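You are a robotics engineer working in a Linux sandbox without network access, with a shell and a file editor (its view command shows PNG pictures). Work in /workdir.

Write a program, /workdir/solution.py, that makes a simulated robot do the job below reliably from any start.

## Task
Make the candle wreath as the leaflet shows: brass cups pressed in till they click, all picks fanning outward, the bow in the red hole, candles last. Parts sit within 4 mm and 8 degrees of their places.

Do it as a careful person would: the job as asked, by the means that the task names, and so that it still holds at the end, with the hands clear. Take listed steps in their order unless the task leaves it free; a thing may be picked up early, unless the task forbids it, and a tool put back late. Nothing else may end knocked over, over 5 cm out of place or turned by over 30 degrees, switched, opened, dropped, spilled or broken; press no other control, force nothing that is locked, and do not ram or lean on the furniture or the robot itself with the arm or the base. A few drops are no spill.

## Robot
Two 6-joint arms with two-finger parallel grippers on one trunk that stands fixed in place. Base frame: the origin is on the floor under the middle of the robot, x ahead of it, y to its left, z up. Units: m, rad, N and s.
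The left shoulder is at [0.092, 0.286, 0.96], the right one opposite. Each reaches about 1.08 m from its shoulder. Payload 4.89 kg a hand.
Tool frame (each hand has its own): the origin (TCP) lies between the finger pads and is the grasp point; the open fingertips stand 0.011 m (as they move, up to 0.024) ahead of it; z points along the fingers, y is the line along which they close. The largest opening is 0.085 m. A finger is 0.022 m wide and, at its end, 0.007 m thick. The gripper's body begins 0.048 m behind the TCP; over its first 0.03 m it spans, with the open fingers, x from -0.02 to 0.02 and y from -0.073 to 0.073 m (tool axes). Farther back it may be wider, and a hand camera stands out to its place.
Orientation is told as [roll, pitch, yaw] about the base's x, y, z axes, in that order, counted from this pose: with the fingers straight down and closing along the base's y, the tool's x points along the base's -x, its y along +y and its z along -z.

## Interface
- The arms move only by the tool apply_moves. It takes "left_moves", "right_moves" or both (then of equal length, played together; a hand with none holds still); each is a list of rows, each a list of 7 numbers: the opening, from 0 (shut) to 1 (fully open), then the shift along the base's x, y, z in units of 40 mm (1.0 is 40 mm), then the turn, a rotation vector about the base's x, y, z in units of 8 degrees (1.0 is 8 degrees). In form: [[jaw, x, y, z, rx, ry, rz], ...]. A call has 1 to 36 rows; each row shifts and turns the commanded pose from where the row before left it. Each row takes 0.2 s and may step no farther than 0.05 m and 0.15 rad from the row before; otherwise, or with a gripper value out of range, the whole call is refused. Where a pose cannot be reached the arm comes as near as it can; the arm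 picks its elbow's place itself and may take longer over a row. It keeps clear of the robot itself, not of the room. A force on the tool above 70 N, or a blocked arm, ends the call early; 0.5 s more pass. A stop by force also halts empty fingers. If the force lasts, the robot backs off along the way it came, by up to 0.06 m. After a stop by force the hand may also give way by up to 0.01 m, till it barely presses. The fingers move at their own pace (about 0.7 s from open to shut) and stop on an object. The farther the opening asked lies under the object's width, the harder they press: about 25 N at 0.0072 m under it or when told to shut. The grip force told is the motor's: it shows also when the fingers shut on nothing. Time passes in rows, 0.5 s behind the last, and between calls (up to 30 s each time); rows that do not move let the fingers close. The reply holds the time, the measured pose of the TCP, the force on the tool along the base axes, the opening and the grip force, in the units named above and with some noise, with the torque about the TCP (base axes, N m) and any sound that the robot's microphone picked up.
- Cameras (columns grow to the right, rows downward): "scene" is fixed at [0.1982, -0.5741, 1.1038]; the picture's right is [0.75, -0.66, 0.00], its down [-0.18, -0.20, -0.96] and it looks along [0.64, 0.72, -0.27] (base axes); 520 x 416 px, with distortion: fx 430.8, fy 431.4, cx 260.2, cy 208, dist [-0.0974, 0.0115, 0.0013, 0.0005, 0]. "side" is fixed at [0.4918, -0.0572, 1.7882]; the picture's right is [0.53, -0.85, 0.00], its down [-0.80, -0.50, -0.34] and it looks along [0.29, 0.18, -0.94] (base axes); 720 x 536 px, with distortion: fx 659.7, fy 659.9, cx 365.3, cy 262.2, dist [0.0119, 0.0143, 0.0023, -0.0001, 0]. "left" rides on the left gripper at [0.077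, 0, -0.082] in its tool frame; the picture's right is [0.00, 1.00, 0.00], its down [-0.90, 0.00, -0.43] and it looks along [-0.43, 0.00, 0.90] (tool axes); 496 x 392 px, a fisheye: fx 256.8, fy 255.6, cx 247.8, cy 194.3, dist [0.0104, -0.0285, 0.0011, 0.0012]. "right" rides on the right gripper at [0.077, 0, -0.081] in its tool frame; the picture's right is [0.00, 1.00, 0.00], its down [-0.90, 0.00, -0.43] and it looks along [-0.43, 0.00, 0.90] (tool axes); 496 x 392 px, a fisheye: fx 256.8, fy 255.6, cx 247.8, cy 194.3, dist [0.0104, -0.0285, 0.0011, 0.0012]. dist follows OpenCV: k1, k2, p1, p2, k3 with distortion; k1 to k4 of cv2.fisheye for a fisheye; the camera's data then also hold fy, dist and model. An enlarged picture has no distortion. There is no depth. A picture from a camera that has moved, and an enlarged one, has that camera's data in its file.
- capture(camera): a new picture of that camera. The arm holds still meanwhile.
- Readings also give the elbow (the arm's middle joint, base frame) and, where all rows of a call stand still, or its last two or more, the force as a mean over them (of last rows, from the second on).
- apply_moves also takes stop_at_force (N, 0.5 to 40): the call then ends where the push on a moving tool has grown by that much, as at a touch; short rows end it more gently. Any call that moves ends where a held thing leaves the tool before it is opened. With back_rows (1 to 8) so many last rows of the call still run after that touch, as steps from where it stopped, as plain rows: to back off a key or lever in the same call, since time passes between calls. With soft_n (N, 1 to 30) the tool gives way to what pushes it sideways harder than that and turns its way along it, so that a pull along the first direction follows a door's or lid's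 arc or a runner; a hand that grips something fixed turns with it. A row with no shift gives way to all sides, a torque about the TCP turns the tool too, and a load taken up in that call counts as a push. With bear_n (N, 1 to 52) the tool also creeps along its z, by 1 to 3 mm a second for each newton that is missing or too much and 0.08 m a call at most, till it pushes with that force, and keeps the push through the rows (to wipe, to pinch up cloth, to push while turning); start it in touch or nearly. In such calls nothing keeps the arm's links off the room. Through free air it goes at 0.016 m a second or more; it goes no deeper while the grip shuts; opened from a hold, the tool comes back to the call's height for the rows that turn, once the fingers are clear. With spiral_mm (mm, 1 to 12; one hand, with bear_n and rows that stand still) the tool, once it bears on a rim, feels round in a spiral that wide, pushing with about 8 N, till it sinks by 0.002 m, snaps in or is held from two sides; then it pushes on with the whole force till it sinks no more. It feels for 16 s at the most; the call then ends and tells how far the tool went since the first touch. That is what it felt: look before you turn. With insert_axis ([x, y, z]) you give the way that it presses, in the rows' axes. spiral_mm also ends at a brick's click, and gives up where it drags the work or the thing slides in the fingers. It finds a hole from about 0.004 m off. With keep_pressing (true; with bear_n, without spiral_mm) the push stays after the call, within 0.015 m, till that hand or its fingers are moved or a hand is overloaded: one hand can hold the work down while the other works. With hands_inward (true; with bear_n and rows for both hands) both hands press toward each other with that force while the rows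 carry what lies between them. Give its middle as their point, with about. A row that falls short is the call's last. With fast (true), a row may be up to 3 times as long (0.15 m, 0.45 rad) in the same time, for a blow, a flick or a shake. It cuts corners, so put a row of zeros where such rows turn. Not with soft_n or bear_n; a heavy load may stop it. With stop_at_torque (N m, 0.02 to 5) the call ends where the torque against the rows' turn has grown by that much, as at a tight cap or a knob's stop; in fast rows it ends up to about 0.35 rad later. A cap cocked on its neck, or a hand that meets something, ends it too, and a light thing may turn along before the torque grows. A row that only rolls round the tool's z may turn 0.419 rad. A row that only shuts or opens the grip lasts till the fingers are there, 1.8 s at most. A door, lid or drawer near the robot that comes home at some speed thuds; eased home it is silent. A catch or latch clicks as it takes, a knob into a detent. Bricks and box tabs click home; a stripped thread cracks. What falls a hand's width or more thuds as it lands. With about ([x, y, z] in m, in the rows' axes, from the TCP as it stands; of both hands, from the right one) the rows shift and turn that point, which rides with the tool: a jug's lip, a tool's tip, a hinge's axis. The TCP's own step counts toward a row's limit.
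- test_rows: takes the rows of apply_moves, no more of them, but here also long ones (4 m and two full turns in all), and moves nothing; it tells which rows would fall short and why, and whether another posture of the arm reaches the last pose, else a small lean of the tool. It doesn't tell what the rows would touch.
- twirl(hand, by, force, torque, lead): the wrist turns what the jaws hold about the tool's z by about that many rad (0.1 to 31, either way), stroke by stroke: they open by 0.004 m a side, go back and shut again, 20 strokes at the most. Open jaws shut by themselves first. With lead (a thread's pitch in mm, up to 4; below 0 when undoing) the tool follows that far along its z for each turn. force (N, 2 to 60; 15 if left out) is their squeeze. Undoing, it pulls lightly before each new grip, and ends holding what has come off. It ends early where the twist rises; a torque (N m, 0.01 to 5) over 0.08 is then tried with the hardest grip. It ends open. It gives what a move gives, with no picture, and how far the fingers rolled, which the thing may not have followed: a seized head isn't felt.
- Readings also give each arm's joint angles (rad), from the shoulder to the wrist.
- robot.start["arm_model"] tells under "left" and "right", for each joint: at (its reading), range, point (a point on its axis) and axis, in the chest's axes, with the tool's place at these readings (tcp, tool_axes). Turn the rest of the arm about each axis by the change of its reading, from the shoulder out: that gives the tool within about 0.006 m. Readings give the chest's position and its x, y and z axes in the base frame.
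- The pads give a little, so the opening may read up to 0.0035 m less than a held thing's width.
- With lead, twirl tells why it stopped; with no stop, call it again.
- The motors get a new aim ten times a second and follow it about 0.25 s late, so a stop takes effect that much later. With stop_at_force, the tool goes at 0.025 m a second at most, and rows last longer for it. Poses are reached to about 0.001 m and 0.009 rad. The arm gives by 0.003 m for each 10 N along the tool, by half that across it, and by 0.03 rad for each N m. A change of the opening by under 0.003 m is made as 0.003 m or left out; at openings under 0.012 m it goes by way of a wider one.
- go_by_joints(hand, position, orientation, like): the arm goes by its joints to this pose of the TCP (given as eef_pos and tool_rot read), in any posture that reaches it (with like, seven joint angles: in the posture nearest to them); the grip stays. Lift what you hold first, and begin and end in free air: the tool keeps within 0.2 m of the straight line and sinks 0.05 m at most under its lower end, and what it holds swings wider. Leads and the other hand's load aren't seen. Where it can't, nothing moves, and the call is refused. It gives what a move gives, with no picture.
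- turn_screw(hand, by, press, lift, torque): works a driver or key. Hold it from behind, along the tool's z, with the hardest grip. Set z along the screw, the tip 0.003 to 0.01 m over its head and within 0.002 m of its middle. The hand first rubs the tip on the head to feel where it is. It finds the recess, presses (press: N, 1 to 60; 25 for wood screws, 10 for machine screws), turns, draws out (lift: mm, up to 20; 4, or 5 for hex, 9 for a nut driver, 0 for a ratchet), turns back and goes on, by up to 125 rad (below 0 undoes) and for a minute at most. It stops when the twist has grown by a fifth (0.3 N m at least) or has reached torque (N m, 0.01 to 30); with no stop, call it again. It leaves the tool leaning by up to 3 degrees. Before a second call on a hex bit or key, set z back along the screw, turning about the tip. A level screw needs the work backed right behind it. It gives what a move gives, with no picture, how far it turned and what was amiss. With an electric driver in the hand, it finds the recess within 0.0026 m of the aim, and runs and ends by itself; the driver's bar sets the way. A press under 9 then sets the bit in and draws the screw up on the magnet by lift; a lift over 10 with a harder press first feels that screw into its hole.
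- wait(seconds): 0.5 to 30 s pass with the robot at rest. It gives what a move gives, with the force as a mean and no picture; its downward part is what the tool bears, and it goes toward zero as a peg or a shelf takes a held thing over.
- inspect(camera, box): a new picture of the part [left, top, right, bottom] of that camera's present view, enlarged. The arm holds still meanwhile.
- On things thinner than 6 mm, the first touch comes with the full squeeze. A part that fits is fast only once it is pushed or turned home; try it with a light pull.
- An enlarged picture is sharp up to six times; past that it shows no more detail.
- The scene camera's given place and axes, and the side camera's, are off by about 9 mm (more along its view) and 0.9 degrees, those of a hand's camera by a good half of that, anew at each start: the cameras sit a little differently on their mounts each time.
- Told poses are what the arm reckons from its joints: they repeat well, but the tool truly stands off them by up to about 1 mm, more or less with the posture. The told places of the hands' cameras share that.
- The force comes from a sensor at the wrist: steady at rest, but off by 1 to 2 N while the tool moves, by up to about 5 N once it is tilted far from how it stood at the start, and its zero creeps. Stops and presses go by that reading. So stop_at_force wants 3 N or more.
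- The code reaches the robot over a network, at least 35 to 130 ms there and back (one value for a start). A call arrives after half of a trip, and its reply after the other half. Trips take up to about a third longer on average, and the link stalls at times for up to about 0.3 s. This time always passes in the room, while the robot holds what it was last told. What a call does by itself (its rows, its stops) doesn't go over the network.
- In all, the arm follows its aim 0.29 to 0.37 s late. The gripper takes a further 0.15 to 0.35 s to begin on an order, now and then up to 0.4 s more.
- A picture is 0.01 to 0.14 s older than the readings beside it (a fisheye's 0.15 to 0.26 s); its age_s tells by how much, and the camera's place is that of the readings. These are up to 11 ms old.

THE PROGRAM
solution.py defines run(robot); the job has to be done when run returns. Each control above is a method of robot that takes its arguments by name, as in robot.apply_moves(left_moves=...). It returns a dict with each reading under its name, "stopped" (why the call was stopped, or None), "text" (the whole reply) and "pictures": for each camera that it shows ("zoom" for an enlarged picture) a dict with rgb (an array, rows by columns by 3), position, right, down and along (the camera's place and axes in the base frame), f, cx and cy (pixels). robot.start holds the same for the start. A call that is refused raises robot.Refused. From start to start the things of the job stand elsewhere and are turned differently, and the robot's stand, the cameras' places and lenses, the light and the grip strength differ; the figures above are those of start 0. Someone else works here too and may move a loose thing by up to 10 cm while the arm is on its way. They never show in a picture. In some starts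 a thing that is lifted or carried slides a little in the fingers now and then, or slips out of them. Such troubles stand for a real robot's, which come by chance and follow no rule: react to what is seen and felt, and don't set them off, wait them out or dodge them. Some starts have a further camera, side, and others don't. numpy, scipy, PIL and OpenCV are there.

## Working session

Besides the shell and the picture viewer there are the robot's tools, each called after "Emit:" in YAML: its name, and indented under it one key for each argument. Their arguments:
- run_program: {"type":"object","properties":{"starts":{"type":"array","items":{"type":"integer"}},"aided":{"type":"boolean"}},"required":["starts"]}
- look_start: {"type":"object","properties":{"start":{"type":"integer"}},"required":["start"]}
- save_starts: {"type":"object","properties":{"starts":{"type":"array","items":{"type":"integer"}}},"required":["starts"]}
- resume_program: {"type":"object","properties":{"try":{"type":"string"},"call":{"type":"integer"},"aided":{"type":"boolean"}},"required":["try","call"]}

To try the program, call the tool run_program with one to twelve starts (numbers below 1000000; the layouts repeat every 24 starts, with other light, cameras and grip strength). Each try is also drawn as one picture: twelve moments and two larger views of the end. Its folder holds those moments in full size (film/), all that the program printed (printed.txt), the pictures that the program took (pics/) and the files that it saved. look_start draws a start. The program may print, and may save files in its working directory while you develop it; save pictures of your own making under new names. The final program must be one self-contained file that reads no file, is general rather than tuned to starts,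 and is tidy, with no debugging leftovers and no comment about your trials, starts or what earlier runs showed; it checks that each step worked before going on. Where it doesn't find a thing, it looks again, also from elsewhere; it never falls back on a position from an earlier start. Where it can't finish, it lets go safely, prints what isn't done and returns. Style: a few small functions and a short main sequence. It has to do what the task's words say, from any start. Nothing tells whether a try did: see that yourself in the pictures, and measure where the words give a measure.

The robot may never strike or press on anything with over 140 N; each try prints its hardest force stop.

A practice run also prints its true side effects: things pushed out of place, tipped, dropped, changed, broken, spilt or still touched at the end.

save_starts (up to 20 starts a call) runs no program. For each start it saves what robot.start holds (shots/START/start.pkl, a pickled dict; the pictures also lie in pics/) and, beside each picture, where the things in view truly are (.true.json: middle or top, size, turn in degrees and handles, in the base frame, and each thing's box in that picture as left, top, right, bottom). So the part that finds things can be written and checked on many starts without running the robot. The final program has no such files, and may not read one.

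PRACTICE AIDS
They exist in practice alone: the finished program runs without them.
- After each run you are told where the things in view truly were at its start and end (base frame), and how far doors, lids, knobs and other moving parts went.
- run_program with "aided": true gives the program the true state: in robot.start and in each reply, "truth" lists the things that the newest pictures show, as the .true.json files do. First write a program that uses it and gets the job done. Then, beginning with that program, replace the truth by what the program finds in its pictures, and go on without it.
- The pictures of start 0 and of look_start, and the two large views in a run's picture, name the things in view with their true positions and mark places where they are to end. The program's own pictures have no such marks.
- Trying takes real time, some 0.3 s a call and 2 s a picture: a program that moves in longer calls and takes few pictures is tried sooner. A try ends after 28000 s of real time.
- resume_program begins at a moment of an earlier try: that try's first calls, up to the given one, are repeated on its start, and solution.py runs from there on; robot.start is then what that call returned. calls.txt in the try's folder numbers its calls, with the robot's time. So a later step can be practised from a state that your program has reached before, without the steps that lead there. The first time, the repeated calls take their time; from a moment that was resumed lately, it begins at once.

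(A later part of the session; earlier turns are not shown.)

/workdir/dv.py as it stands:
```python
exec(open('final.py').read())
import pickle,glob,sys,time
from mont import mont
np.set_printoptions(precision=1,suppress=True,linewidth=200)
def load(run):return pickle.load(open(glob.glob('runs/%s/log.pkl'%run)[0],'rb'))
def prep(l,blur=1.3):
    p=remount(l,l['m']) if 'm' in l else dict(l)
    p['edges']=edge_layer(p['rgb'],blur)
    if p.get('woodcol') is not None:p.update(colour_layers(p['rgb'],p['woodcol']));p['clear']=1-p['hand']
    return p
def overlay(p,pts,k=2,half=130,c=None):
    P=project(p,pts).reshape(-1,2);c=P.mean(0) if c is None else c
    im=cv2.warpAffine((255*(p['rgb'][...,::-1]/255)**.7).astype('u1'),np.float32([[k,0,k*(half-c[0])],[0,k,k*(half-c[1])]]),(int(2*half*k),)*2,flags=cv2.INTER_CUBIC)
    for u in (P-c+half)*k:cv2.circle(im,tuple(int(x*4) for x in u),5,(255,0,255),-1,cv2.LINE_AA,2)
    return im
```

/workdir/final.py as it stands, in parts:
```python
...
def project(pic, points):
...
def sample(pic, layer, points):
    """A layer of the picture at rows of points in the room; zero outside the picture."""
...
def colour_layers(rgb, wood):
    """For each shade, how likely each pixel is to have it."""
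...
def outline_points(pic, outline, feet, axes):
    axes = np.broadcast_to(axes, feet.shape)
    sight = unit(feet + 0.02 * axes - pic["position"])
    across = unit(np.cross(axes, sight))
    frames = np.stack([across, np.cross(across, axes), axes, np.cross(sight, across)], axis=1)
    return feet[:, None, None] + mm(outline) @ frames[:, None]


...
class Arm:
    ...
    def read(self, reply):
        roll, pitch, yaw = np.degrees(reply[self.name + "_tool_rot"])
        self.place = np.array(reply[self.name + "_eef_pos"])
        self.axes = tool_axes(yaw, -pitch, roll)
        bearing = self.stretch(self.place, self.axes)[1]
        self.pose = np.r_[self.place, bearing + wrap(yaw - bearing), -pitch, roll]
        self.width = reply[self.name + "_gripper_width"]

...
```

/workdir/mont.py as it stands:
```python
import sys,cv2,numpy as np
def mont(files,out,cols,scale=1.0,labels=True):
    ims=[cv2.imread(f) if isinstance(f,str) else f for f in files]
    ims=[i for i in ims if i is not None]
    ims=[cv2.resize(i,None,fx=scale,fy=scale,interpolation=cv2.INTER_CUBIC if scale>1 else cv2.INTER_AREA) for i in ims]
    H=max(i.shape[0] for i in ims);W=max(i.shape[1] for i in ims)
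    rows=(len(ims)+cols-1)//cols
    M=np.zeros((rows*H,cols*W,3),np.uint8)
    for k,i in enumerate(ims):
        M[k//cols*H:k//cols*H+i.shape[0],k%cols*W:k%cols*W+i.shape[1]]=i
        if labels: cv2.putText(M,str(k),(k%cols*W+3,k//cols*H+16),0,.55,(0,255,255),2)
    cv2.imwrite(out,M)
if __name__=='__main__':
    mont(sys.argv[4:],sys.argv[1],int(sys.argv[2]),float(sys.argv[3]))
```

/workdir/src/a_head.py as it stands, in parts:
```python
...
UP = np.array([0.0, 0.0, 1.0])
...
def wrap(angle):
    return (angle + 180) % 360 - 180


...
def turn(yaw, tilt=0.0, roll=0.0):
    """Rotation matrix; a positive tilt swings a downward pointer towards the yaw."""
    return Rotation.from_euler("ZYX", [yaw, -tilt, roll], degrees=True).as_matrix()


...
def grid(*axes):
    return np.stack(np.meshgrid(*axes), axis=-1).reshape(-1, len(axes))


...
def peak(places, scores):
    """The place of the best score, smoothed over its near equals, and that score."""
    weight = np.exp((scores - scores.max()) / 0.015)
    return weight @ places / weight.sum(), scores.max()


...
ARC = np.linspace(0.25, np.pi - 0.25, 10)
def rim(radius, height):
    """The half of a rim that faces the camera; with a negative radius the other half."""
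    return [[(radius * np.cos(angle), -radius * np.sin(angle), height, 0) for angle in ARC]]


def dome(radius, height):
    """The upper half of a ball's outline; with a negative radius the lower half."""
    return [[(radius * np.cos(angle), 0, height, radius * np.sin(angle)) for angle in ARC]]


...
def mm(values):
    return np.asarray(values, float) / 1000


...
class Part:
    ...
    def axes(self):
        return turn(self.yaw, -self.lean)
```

View /workdir/v/a.png

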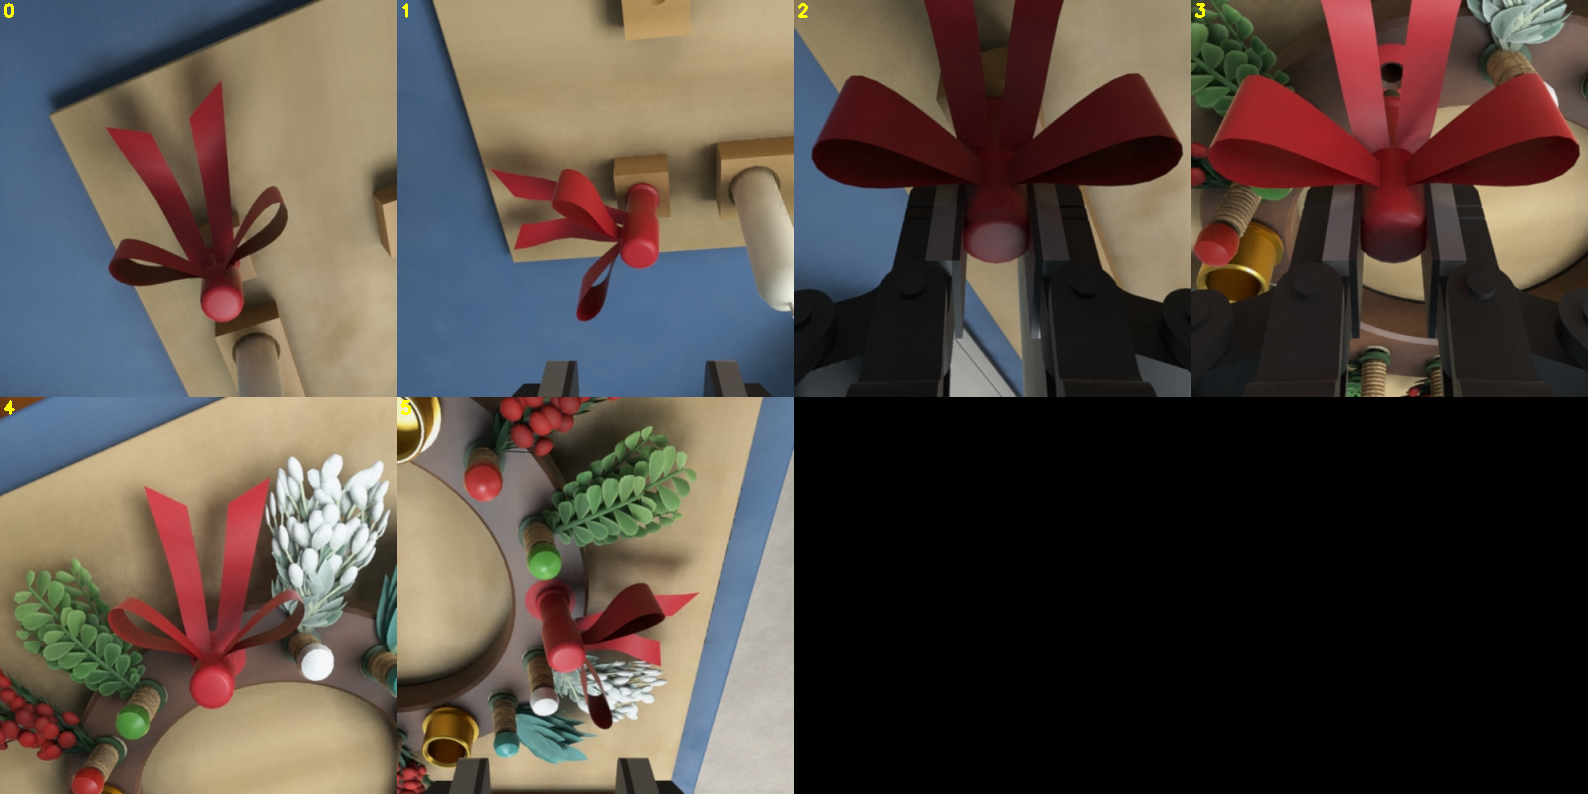

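```bash
cd /workdir && cat > t27.py <<'EOF'
exec(open('dv.py').read())
L=load('013_start9');A,B=L[78],L[79];at=np.array([.9254,-.3558,.7586]);R=turn(-90,-2)
for a,b in(((107,128),(118,249)),((152,135),(125,222)),((222,80),(94,169)),((190,118),(111,198))):
    s=least_squares(lambda x:np.r_[project(A,at+R@mm(x))-np.array(a)/.8,project(B,at+R@mm(x))-np.array(b)/.8],[60,0,5]);print(s.x,s.fun)
import collections
for f in sorted(glob.glob('runs/013*/log.pkl')):
    L=pickle.load(open(f,'rb'));print([(int(wrap(l['cur']['choose'][1]['take_yaw']-l['cur']['choose'][0]['yaw'])),l['cur']['choose'][1]['tilt']) for l in L if l['tag'][0]=='take' and l['cur']['choose'][0]['kind'] not in('cup','candle')])
EOF
python3 t27.py
```

```text
[68.1 22.8  6.1] [-0.2  0.5 -0.6 -0.4]
[60.2  7.   5.7] [ 0.4 -0.8  1.   0.7]
[ 68.3 -24.6   6.3] [-0.6  1.2 -1.5 -1. ]
[61.5 -9.9 10.6] [ 0.9 -2.   2.4  1.7]
[(20, 15), (-20, 20), (-20, 20), (20, 20), (-15, 25), (-15, 20), (25, 20), (-25, 20), (25, 20), (-20, 20), (-20, 15), (20, 20), (175, 25)]
[]
[(40, 30), (-20, 20), (-15, 20), (30, 25), (-15, 20), (-10, 20), (35, 30), (-5, 15), (10, 20), (-20, 20), (-20, 15), (20, 20), (-180, 20)]
[(20, 15), (-20, 20), (-15, 20), (20, 20), (-10, 20), (-20, 15), (25, 25), (-25, 15), (15, 20), (-20, 25), (-20, 15), (20, 20), (0, 0)]
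[(20, 15), (-20, 20), (-20, 20), (20, 20), (-10, 15), (-20, 20), (25, 25), (-5, 15), (5, 20), (-20, 20), (-20, 15), (20, 15), (-180, 15)]
[(20, 15), (-20, 20), (-15, 20), (20, 15), (-10, 20), (-20, 15), (25, 20), (-5, 20), (15, 20), (-20, 25), (-25, 20), (15, 20), (165, 10)]
```

```bash
cd /workdir && cat > t28.py <<'EOF'
exec(open('dv.py').read())
def back(c):return [x[::-1] for x in c]
def line(a,b):return [np.linspace([*a,0],[*b,0],len(ARC))]
HELD={'pick':(('collar','green','teal'),31,dome(-3.5,-10)+rim(8,1)+back(rim(6,4))),
 'cup':(('brass',),14,rim(16.2,2)+rim(-14,21.5)),'candle':(('white','wood'),62,rim(10.5,0)),
 'bow':(('red',),35,rim(-7.8,44.6)+line((23.5,-68,6),(8,-60.5,7))+line((-8,-60.5,7),(-23.5,-68,6)))}
def signed(p,layer,curves,blur):
    g=cv2.GaussianBlur(layer,(0,0),blur);d=np.dstack(np.gradient(g)[::-1])*blur*2.5
    T=np.gradient(project(p,curves)@[1,1j],axis=-1);G=sample(p,d.astype('f'),curves)@[1,1j]
    return (G*T.conj()/abs(T)).imag.mean((1,2))*SG
SG=-1
def fit(p,k,foot,axis,R,blur=3):
    cols,piv,out=HELD[k];layer=sum(p[c] for c in cols)
    G=grid(np.linspace(-14,4,37),np.linspace(-10,50,61));A=Rotation.from_rotvec(G[:,1:]*R[:,1],degrees=True).apply(axis)
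    F=foot+(axis-A)*mm(piv)+mm(G[:,:1])*UP
    s=signed(p,layer,outline_points(p,out,F,A),blur)-.02*((G/[8,30])**2).sum(1)
    x,sc=peak(G,s);return x,sc,peak(F,s)[0],peak(A,s)[0],s[(G==0).all(1)][0]
if __name__=='__main__':
  R={};I=[]
  for f in sorted(glob.glob('runs/01[23]*/log.pkl')):
    for i,l in enumerate(pickle.load(open(f,'rb'))):
        if l['tag'][0] not in('carry','insert') or l['w']<.005:continue
        p=prep(l);q=l['cur']['measure'];k=q['kind'] if q['kind'] in HELD else 'pick';foot,axes=l['cur']['take']
        x,sc,F,A,s0=fit(p,k,l['p']+l['R']@foot,l['R']@axes[:,2],l['R'])
        u=project(p,[F-A*.012,l['p']+l['R']@(foot-axes[:,2]*.012)]);du=(u[1,1]-u[0,1])/5.2
        if '012' in f and i>43:print('slid',x,round(sc,2),round(s0,2),round(du,1))
        else:R.setdefault(k,[]).append([*x,sc*10,s0*10,du])
        if ('012' in f and i in(44,45)) or (f[-14:-8] in('start4','start8') and i in(20,32,81,86,90)):I.append(overlay(p,outline_points(p,HELD[k][2],F[None],A),1.2,140))
  for k in R:print(k,len(R[k]),'mean',np.mean(R[k],0),'min',np.min(R[k],0),'max',np.max(R[k],0))
  mont(I,'v/a.png',6,1)
EOF
python3 t28.py
```

```text
slid [-4.8 22.7] 0.36 0.03 10.1
slid [-4.  29.1] 0.38 0.01 10.9
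slid [-4.7 30.6] 0.36 0.03 11.4
slid [-3.8 29.7] 0.39 -0.01 11.0
slid [-4.2 28.3] 0.38 0.0 10.7
slid [-3.6 32.3] 0.39 0.0 11.5
cup 18 mean [-0.8 -1.8  6.4  5.3 -0.1] min [-1.4 -4.6  4.1  2.7 -1. ] max [0.1 3.9 8.1 6.9 0.9]
pick 63 mean [ 1.9 10.4  4.2  1.5  2.8] min [ 0.2  2.9  2.4 -0.4  0.2] max [ 3.2 25.6  5.2  3.4  6.6]
bow 5 mean [-0.6 10.9  1.7  1.1  4.4] min [-3.8  1.2  1.3 -0.1  0.4] max [ 2.4 17.4  1.9  1.8  6.5]
candle 15 mean [-1.3  1.3  6.3  5.6  1.2] min [-7.3 -3.5 -0.  -0.  -0.4] max [ 1.6 10.7  9.   8.9  7. ]
```

View /workdir/v/a.png

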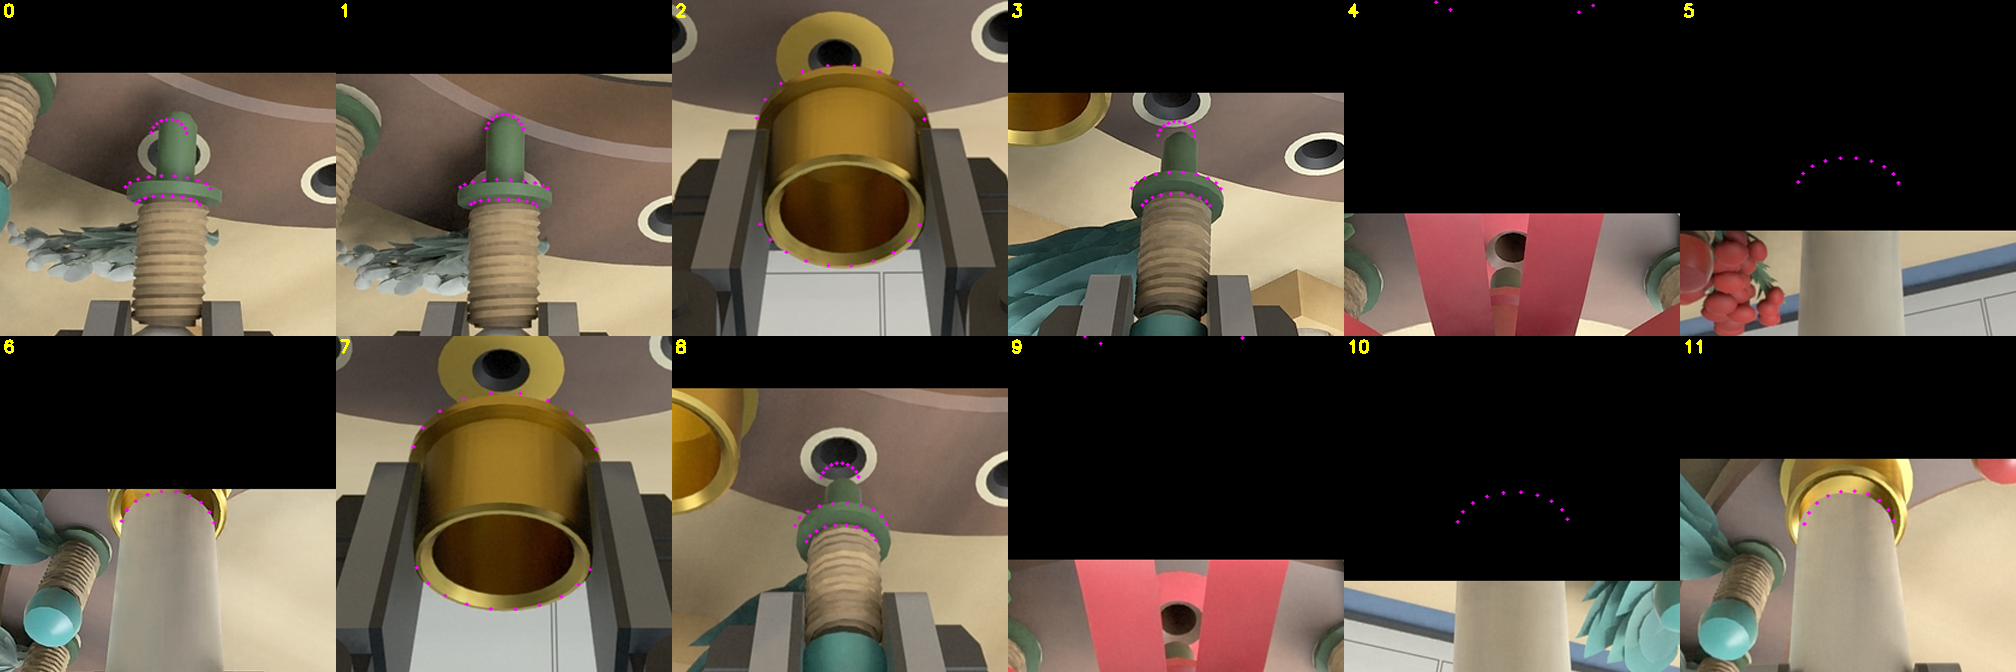

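```bash
cd /workdir && cat > t29.py <<'EOF'
__name__='x';exec(open('t28.py').read())
def green(l):
    x=np.log((cv2.GaussianBlur(l['rgb'].astype('f'),(0,0),1)+6)/(l['woodcol']+6));return np.clip((x[...,1]-x[...,0]-.05)/.2,0,1).astype('f')
D=[]
for f in sorted(glob.glob('runs/01[23]*/log.pkl')):
    for i,l in enumerate(pickle.load(open(f,'rb'))):
        if l['tag'][0] not in('carry','insert') or l['w']<.005 or l['cur']['measure']['kind'] in HELD:continue
        foot,axes=l['cur']['take'];D.append((l,green(l),l['p']+l['R']@foot,l['R']@axes[:,2],'012' in f and i>43))
pickle.dump(D,open('v/held.pkl','wb'))
U=[d for d in D if not d[4]][::3]
for name,f,rs,hs in(('tip',lambda r,h:dome(-r,h),(2.5,3,3.5),np.arange(-13,-7,.5)),('tiprim',rim,(1.5,2,2.5,3,3.5),np.arange(-15,-9,.5)),('collar',rim,(7.5,8,8.5,9),np.arange(-2,2.1,.5)),('twine',lambda r,h:back(rim(r,h)),(5,5.5,6,6.5),np.arange(1,6,.5))):
    G=grid(rs,hs);S=np.array([[signed(l,g,outline_points(l,f(r,h),F[None],A),2)[0] for r,h in G] for l,g,F,A,_ in U]);s=S.mean(0)
    print(name,[(G[i].tolist(),round(s[i],2)) for i in np.argsort(-s)[:4]],'each',np.std(G[S.argmax(1)],0),S.max(1).mean().round(2))
mont([np.dstack([(255*d[1]).astype('u1')]*3) for d in D[::6]],'v/a.png',6,.55)
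EOF
python3 t29.py
```

```text
tip [([3.5, -13.0], np.float64(-0.04)), ([3.5, -12.5], np.float64(-0.08)), ([3.0, -13.0], np.float64(-0.12)), ([2.5, -7.5], np.float64(-0.15))] each [0.3 1.8] -0.02
tiprim [([2.5, -12.5], np.float64(0.49)), ([2.0, -13.0], np.float64(0.48)), ([3.0, -12.0], np.float64(0.47)), ([1.5, -13.5], np.float64(0.46))] each [0.5 0.8] 0.57
collar [([8.0, 0.0], np.float64(0.46)), ([7.5, -0.5], np.float64(0.44)), ([8.0, 0.5], np.float64(0.44)), ([8.5, 1.0], np.float64(0.43))] each [0.5 0.7] 0.53
twine [([5.5, 2.5], np.float64(0.63)), ([5.0, 2.0], np.float64(0.62)), ([6.0, 3.0], np.float64(0.61)), ([6.0, 3.5], np.float64(0.6))] each [0.4 0.7] 0.74
```

View /workdir/v/a.png

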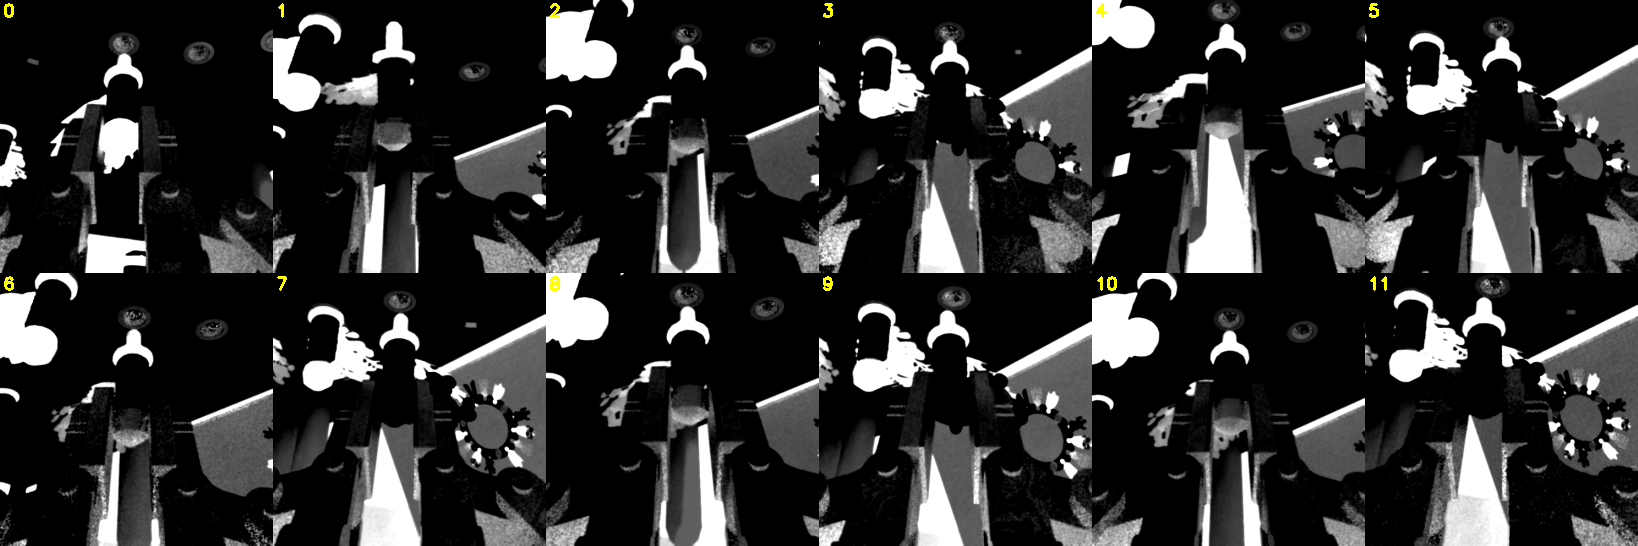

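```bash
cd /workdir && cat > t30.py <<'EOF'
__name__='x';exec(open('t28.py').read())
D=pickle.load(open('v/held.pkl','rb'))
out=rim(2.3,-12.8)+rim(8.2,.3)+back(rim(6,3))
for mode in('tint','class'):
  for blur in(2,3):
    R=[];S=[]
    for l,g,foot,axis,slid in D:
        if mode=='class':p=colour_layers(l['rgb'],l['woodcol']);g=p['collar']+p['green']+p['teal']
        G=grid(np.linspace(-14,4,37),np.linspace(-10,50,61),[-.7,0,.7]);A=Rotation.from_rotvec(G[:,1:2]*l['R'][:,1],degrees=True).apply(axis)
        F=foot+(axis-A)*.031+mm(G[:,:1])*UP+mm(G[:,2:])*l['R'][:,1]
        s=signed(l,g,outline_points(l,out,F,A),blur)-.03*((G[:,:2]/[8,30])**2).sum(1)
        x,sc=peak(G,s);tip=peak(F-A*.013,s)[0];u=project(l,[tip,foot-axis*.013]);(S if slid else R).append([*x,sc*10,(u[1,1]-u[0,1])/5.2,*(tip-foot+axis*.013)@l['R'][:,[0,2]]*1e3])
    print(mode,blur,'mean',np.mean(R,0),'min',np.min(R,0),'max',np.max(R,0));print('   slid',np.array(S)[:,:2].tolist().__repr__()[:0],np.array(S)[:,0],np.array(S)[:,1],np.array(S)[:,3])
EOF
python3 t30.py; grep -h spiral runs/013*/log.txt | cut -c1-420
```

```text
tint 2 mean [ 0.1  0.   0.1  6.7 -0.1 -0.  -0.1] min [-2.2 -5.7 -0.7  3.2 -1.5 -3.4 -8.3] max [ 2.1 14.5  0.7  7.9  3.9  8.   2.9]
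   slid  [-2.8 -2.4 -2.8 -2.5 -2.5 -2. ] [30.2 28.4 32.5 26.2 28.9 29.5] [5.3 7.  6.1 7.4 6.5 6.5]
tint 3 mean [-0.1 -0.5  0.1  7.5 -0.2 -0.3  0.1] min [-1.6 -3.2 -0.7  3.7 -1.5 -1.9 -4.3] max [1.3 7.7 0.7 8.4 2.1 4.4 2.1]
   slid  [-2.8 -2.4 -2.8 -2.5 -2.4 -2.1] [31.  28.3 32.2 26.  28.7 29. ] [6.5 7.7 7.1 8.  7.3 7.4]
class 2 mean [ 0.2  0.4  0.1  7.2  0.   0.2 -0.4] min [-1.4 -4.8 -0.7  2.9 -1.3 -2.9 -7.2] max [ 1.9 12.7  0.7  8.4  3.5  7.1  2.4]
   slid  [-2.9 -2.3 -2.7 -2.5 -2.4 -2. ] [30.  28.8 32.9 26.3 29.  29.7] [5.5 7.2 6.5 7.6 7.1 6.9]
class 3 mean [ 0.2  0.1  0.1  7.9 -0.1  0.  -0.2] min [-1.4 -2.1 -0.7  4.  -1.4 -1.5 -1.9] max [1.5 3.9 0.7 8.8 1.3 2.3 1.4]
   slid  [-2.8 -2.3 -2.7 -2.4 -2.4 -2. ] [31.  28.6 32.5 26.3 29.  29.2] [6.6 7.9 7.4 8.1 7.7 7.7]
  53 l 105 insert [0.8918, 0.0257, 0.8011] [  0.3 -16.4 -20.1] F[0.3, 0.0, 0.4] w0.0273 {'bear_n': 12, 'spiral_mm': 4, 'insert_axis': [0, 0, -1]} stopped in row 2 (left hand): it sank and bears again, or is held from two sides; the commanded pose the left tool went since the first touch: [-0.0001, -0.0007, -0.0053]
  53 l 109 insert [0.8906, -0.0215, 0.8012] [ -0.6 -19.7 -29.9] F[-0.1, 0.3, 0.4] w0.0260 {'bear_n': 12, 'spiral_mm': 4, 'insert_axis': [0, 0, -1]} stopped in row 2 (left hand): it sank and bears again, or is held from two sides; the commanded pose the left tool went since the first touch: [0.0009, 0.0003, -0.0051]
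```

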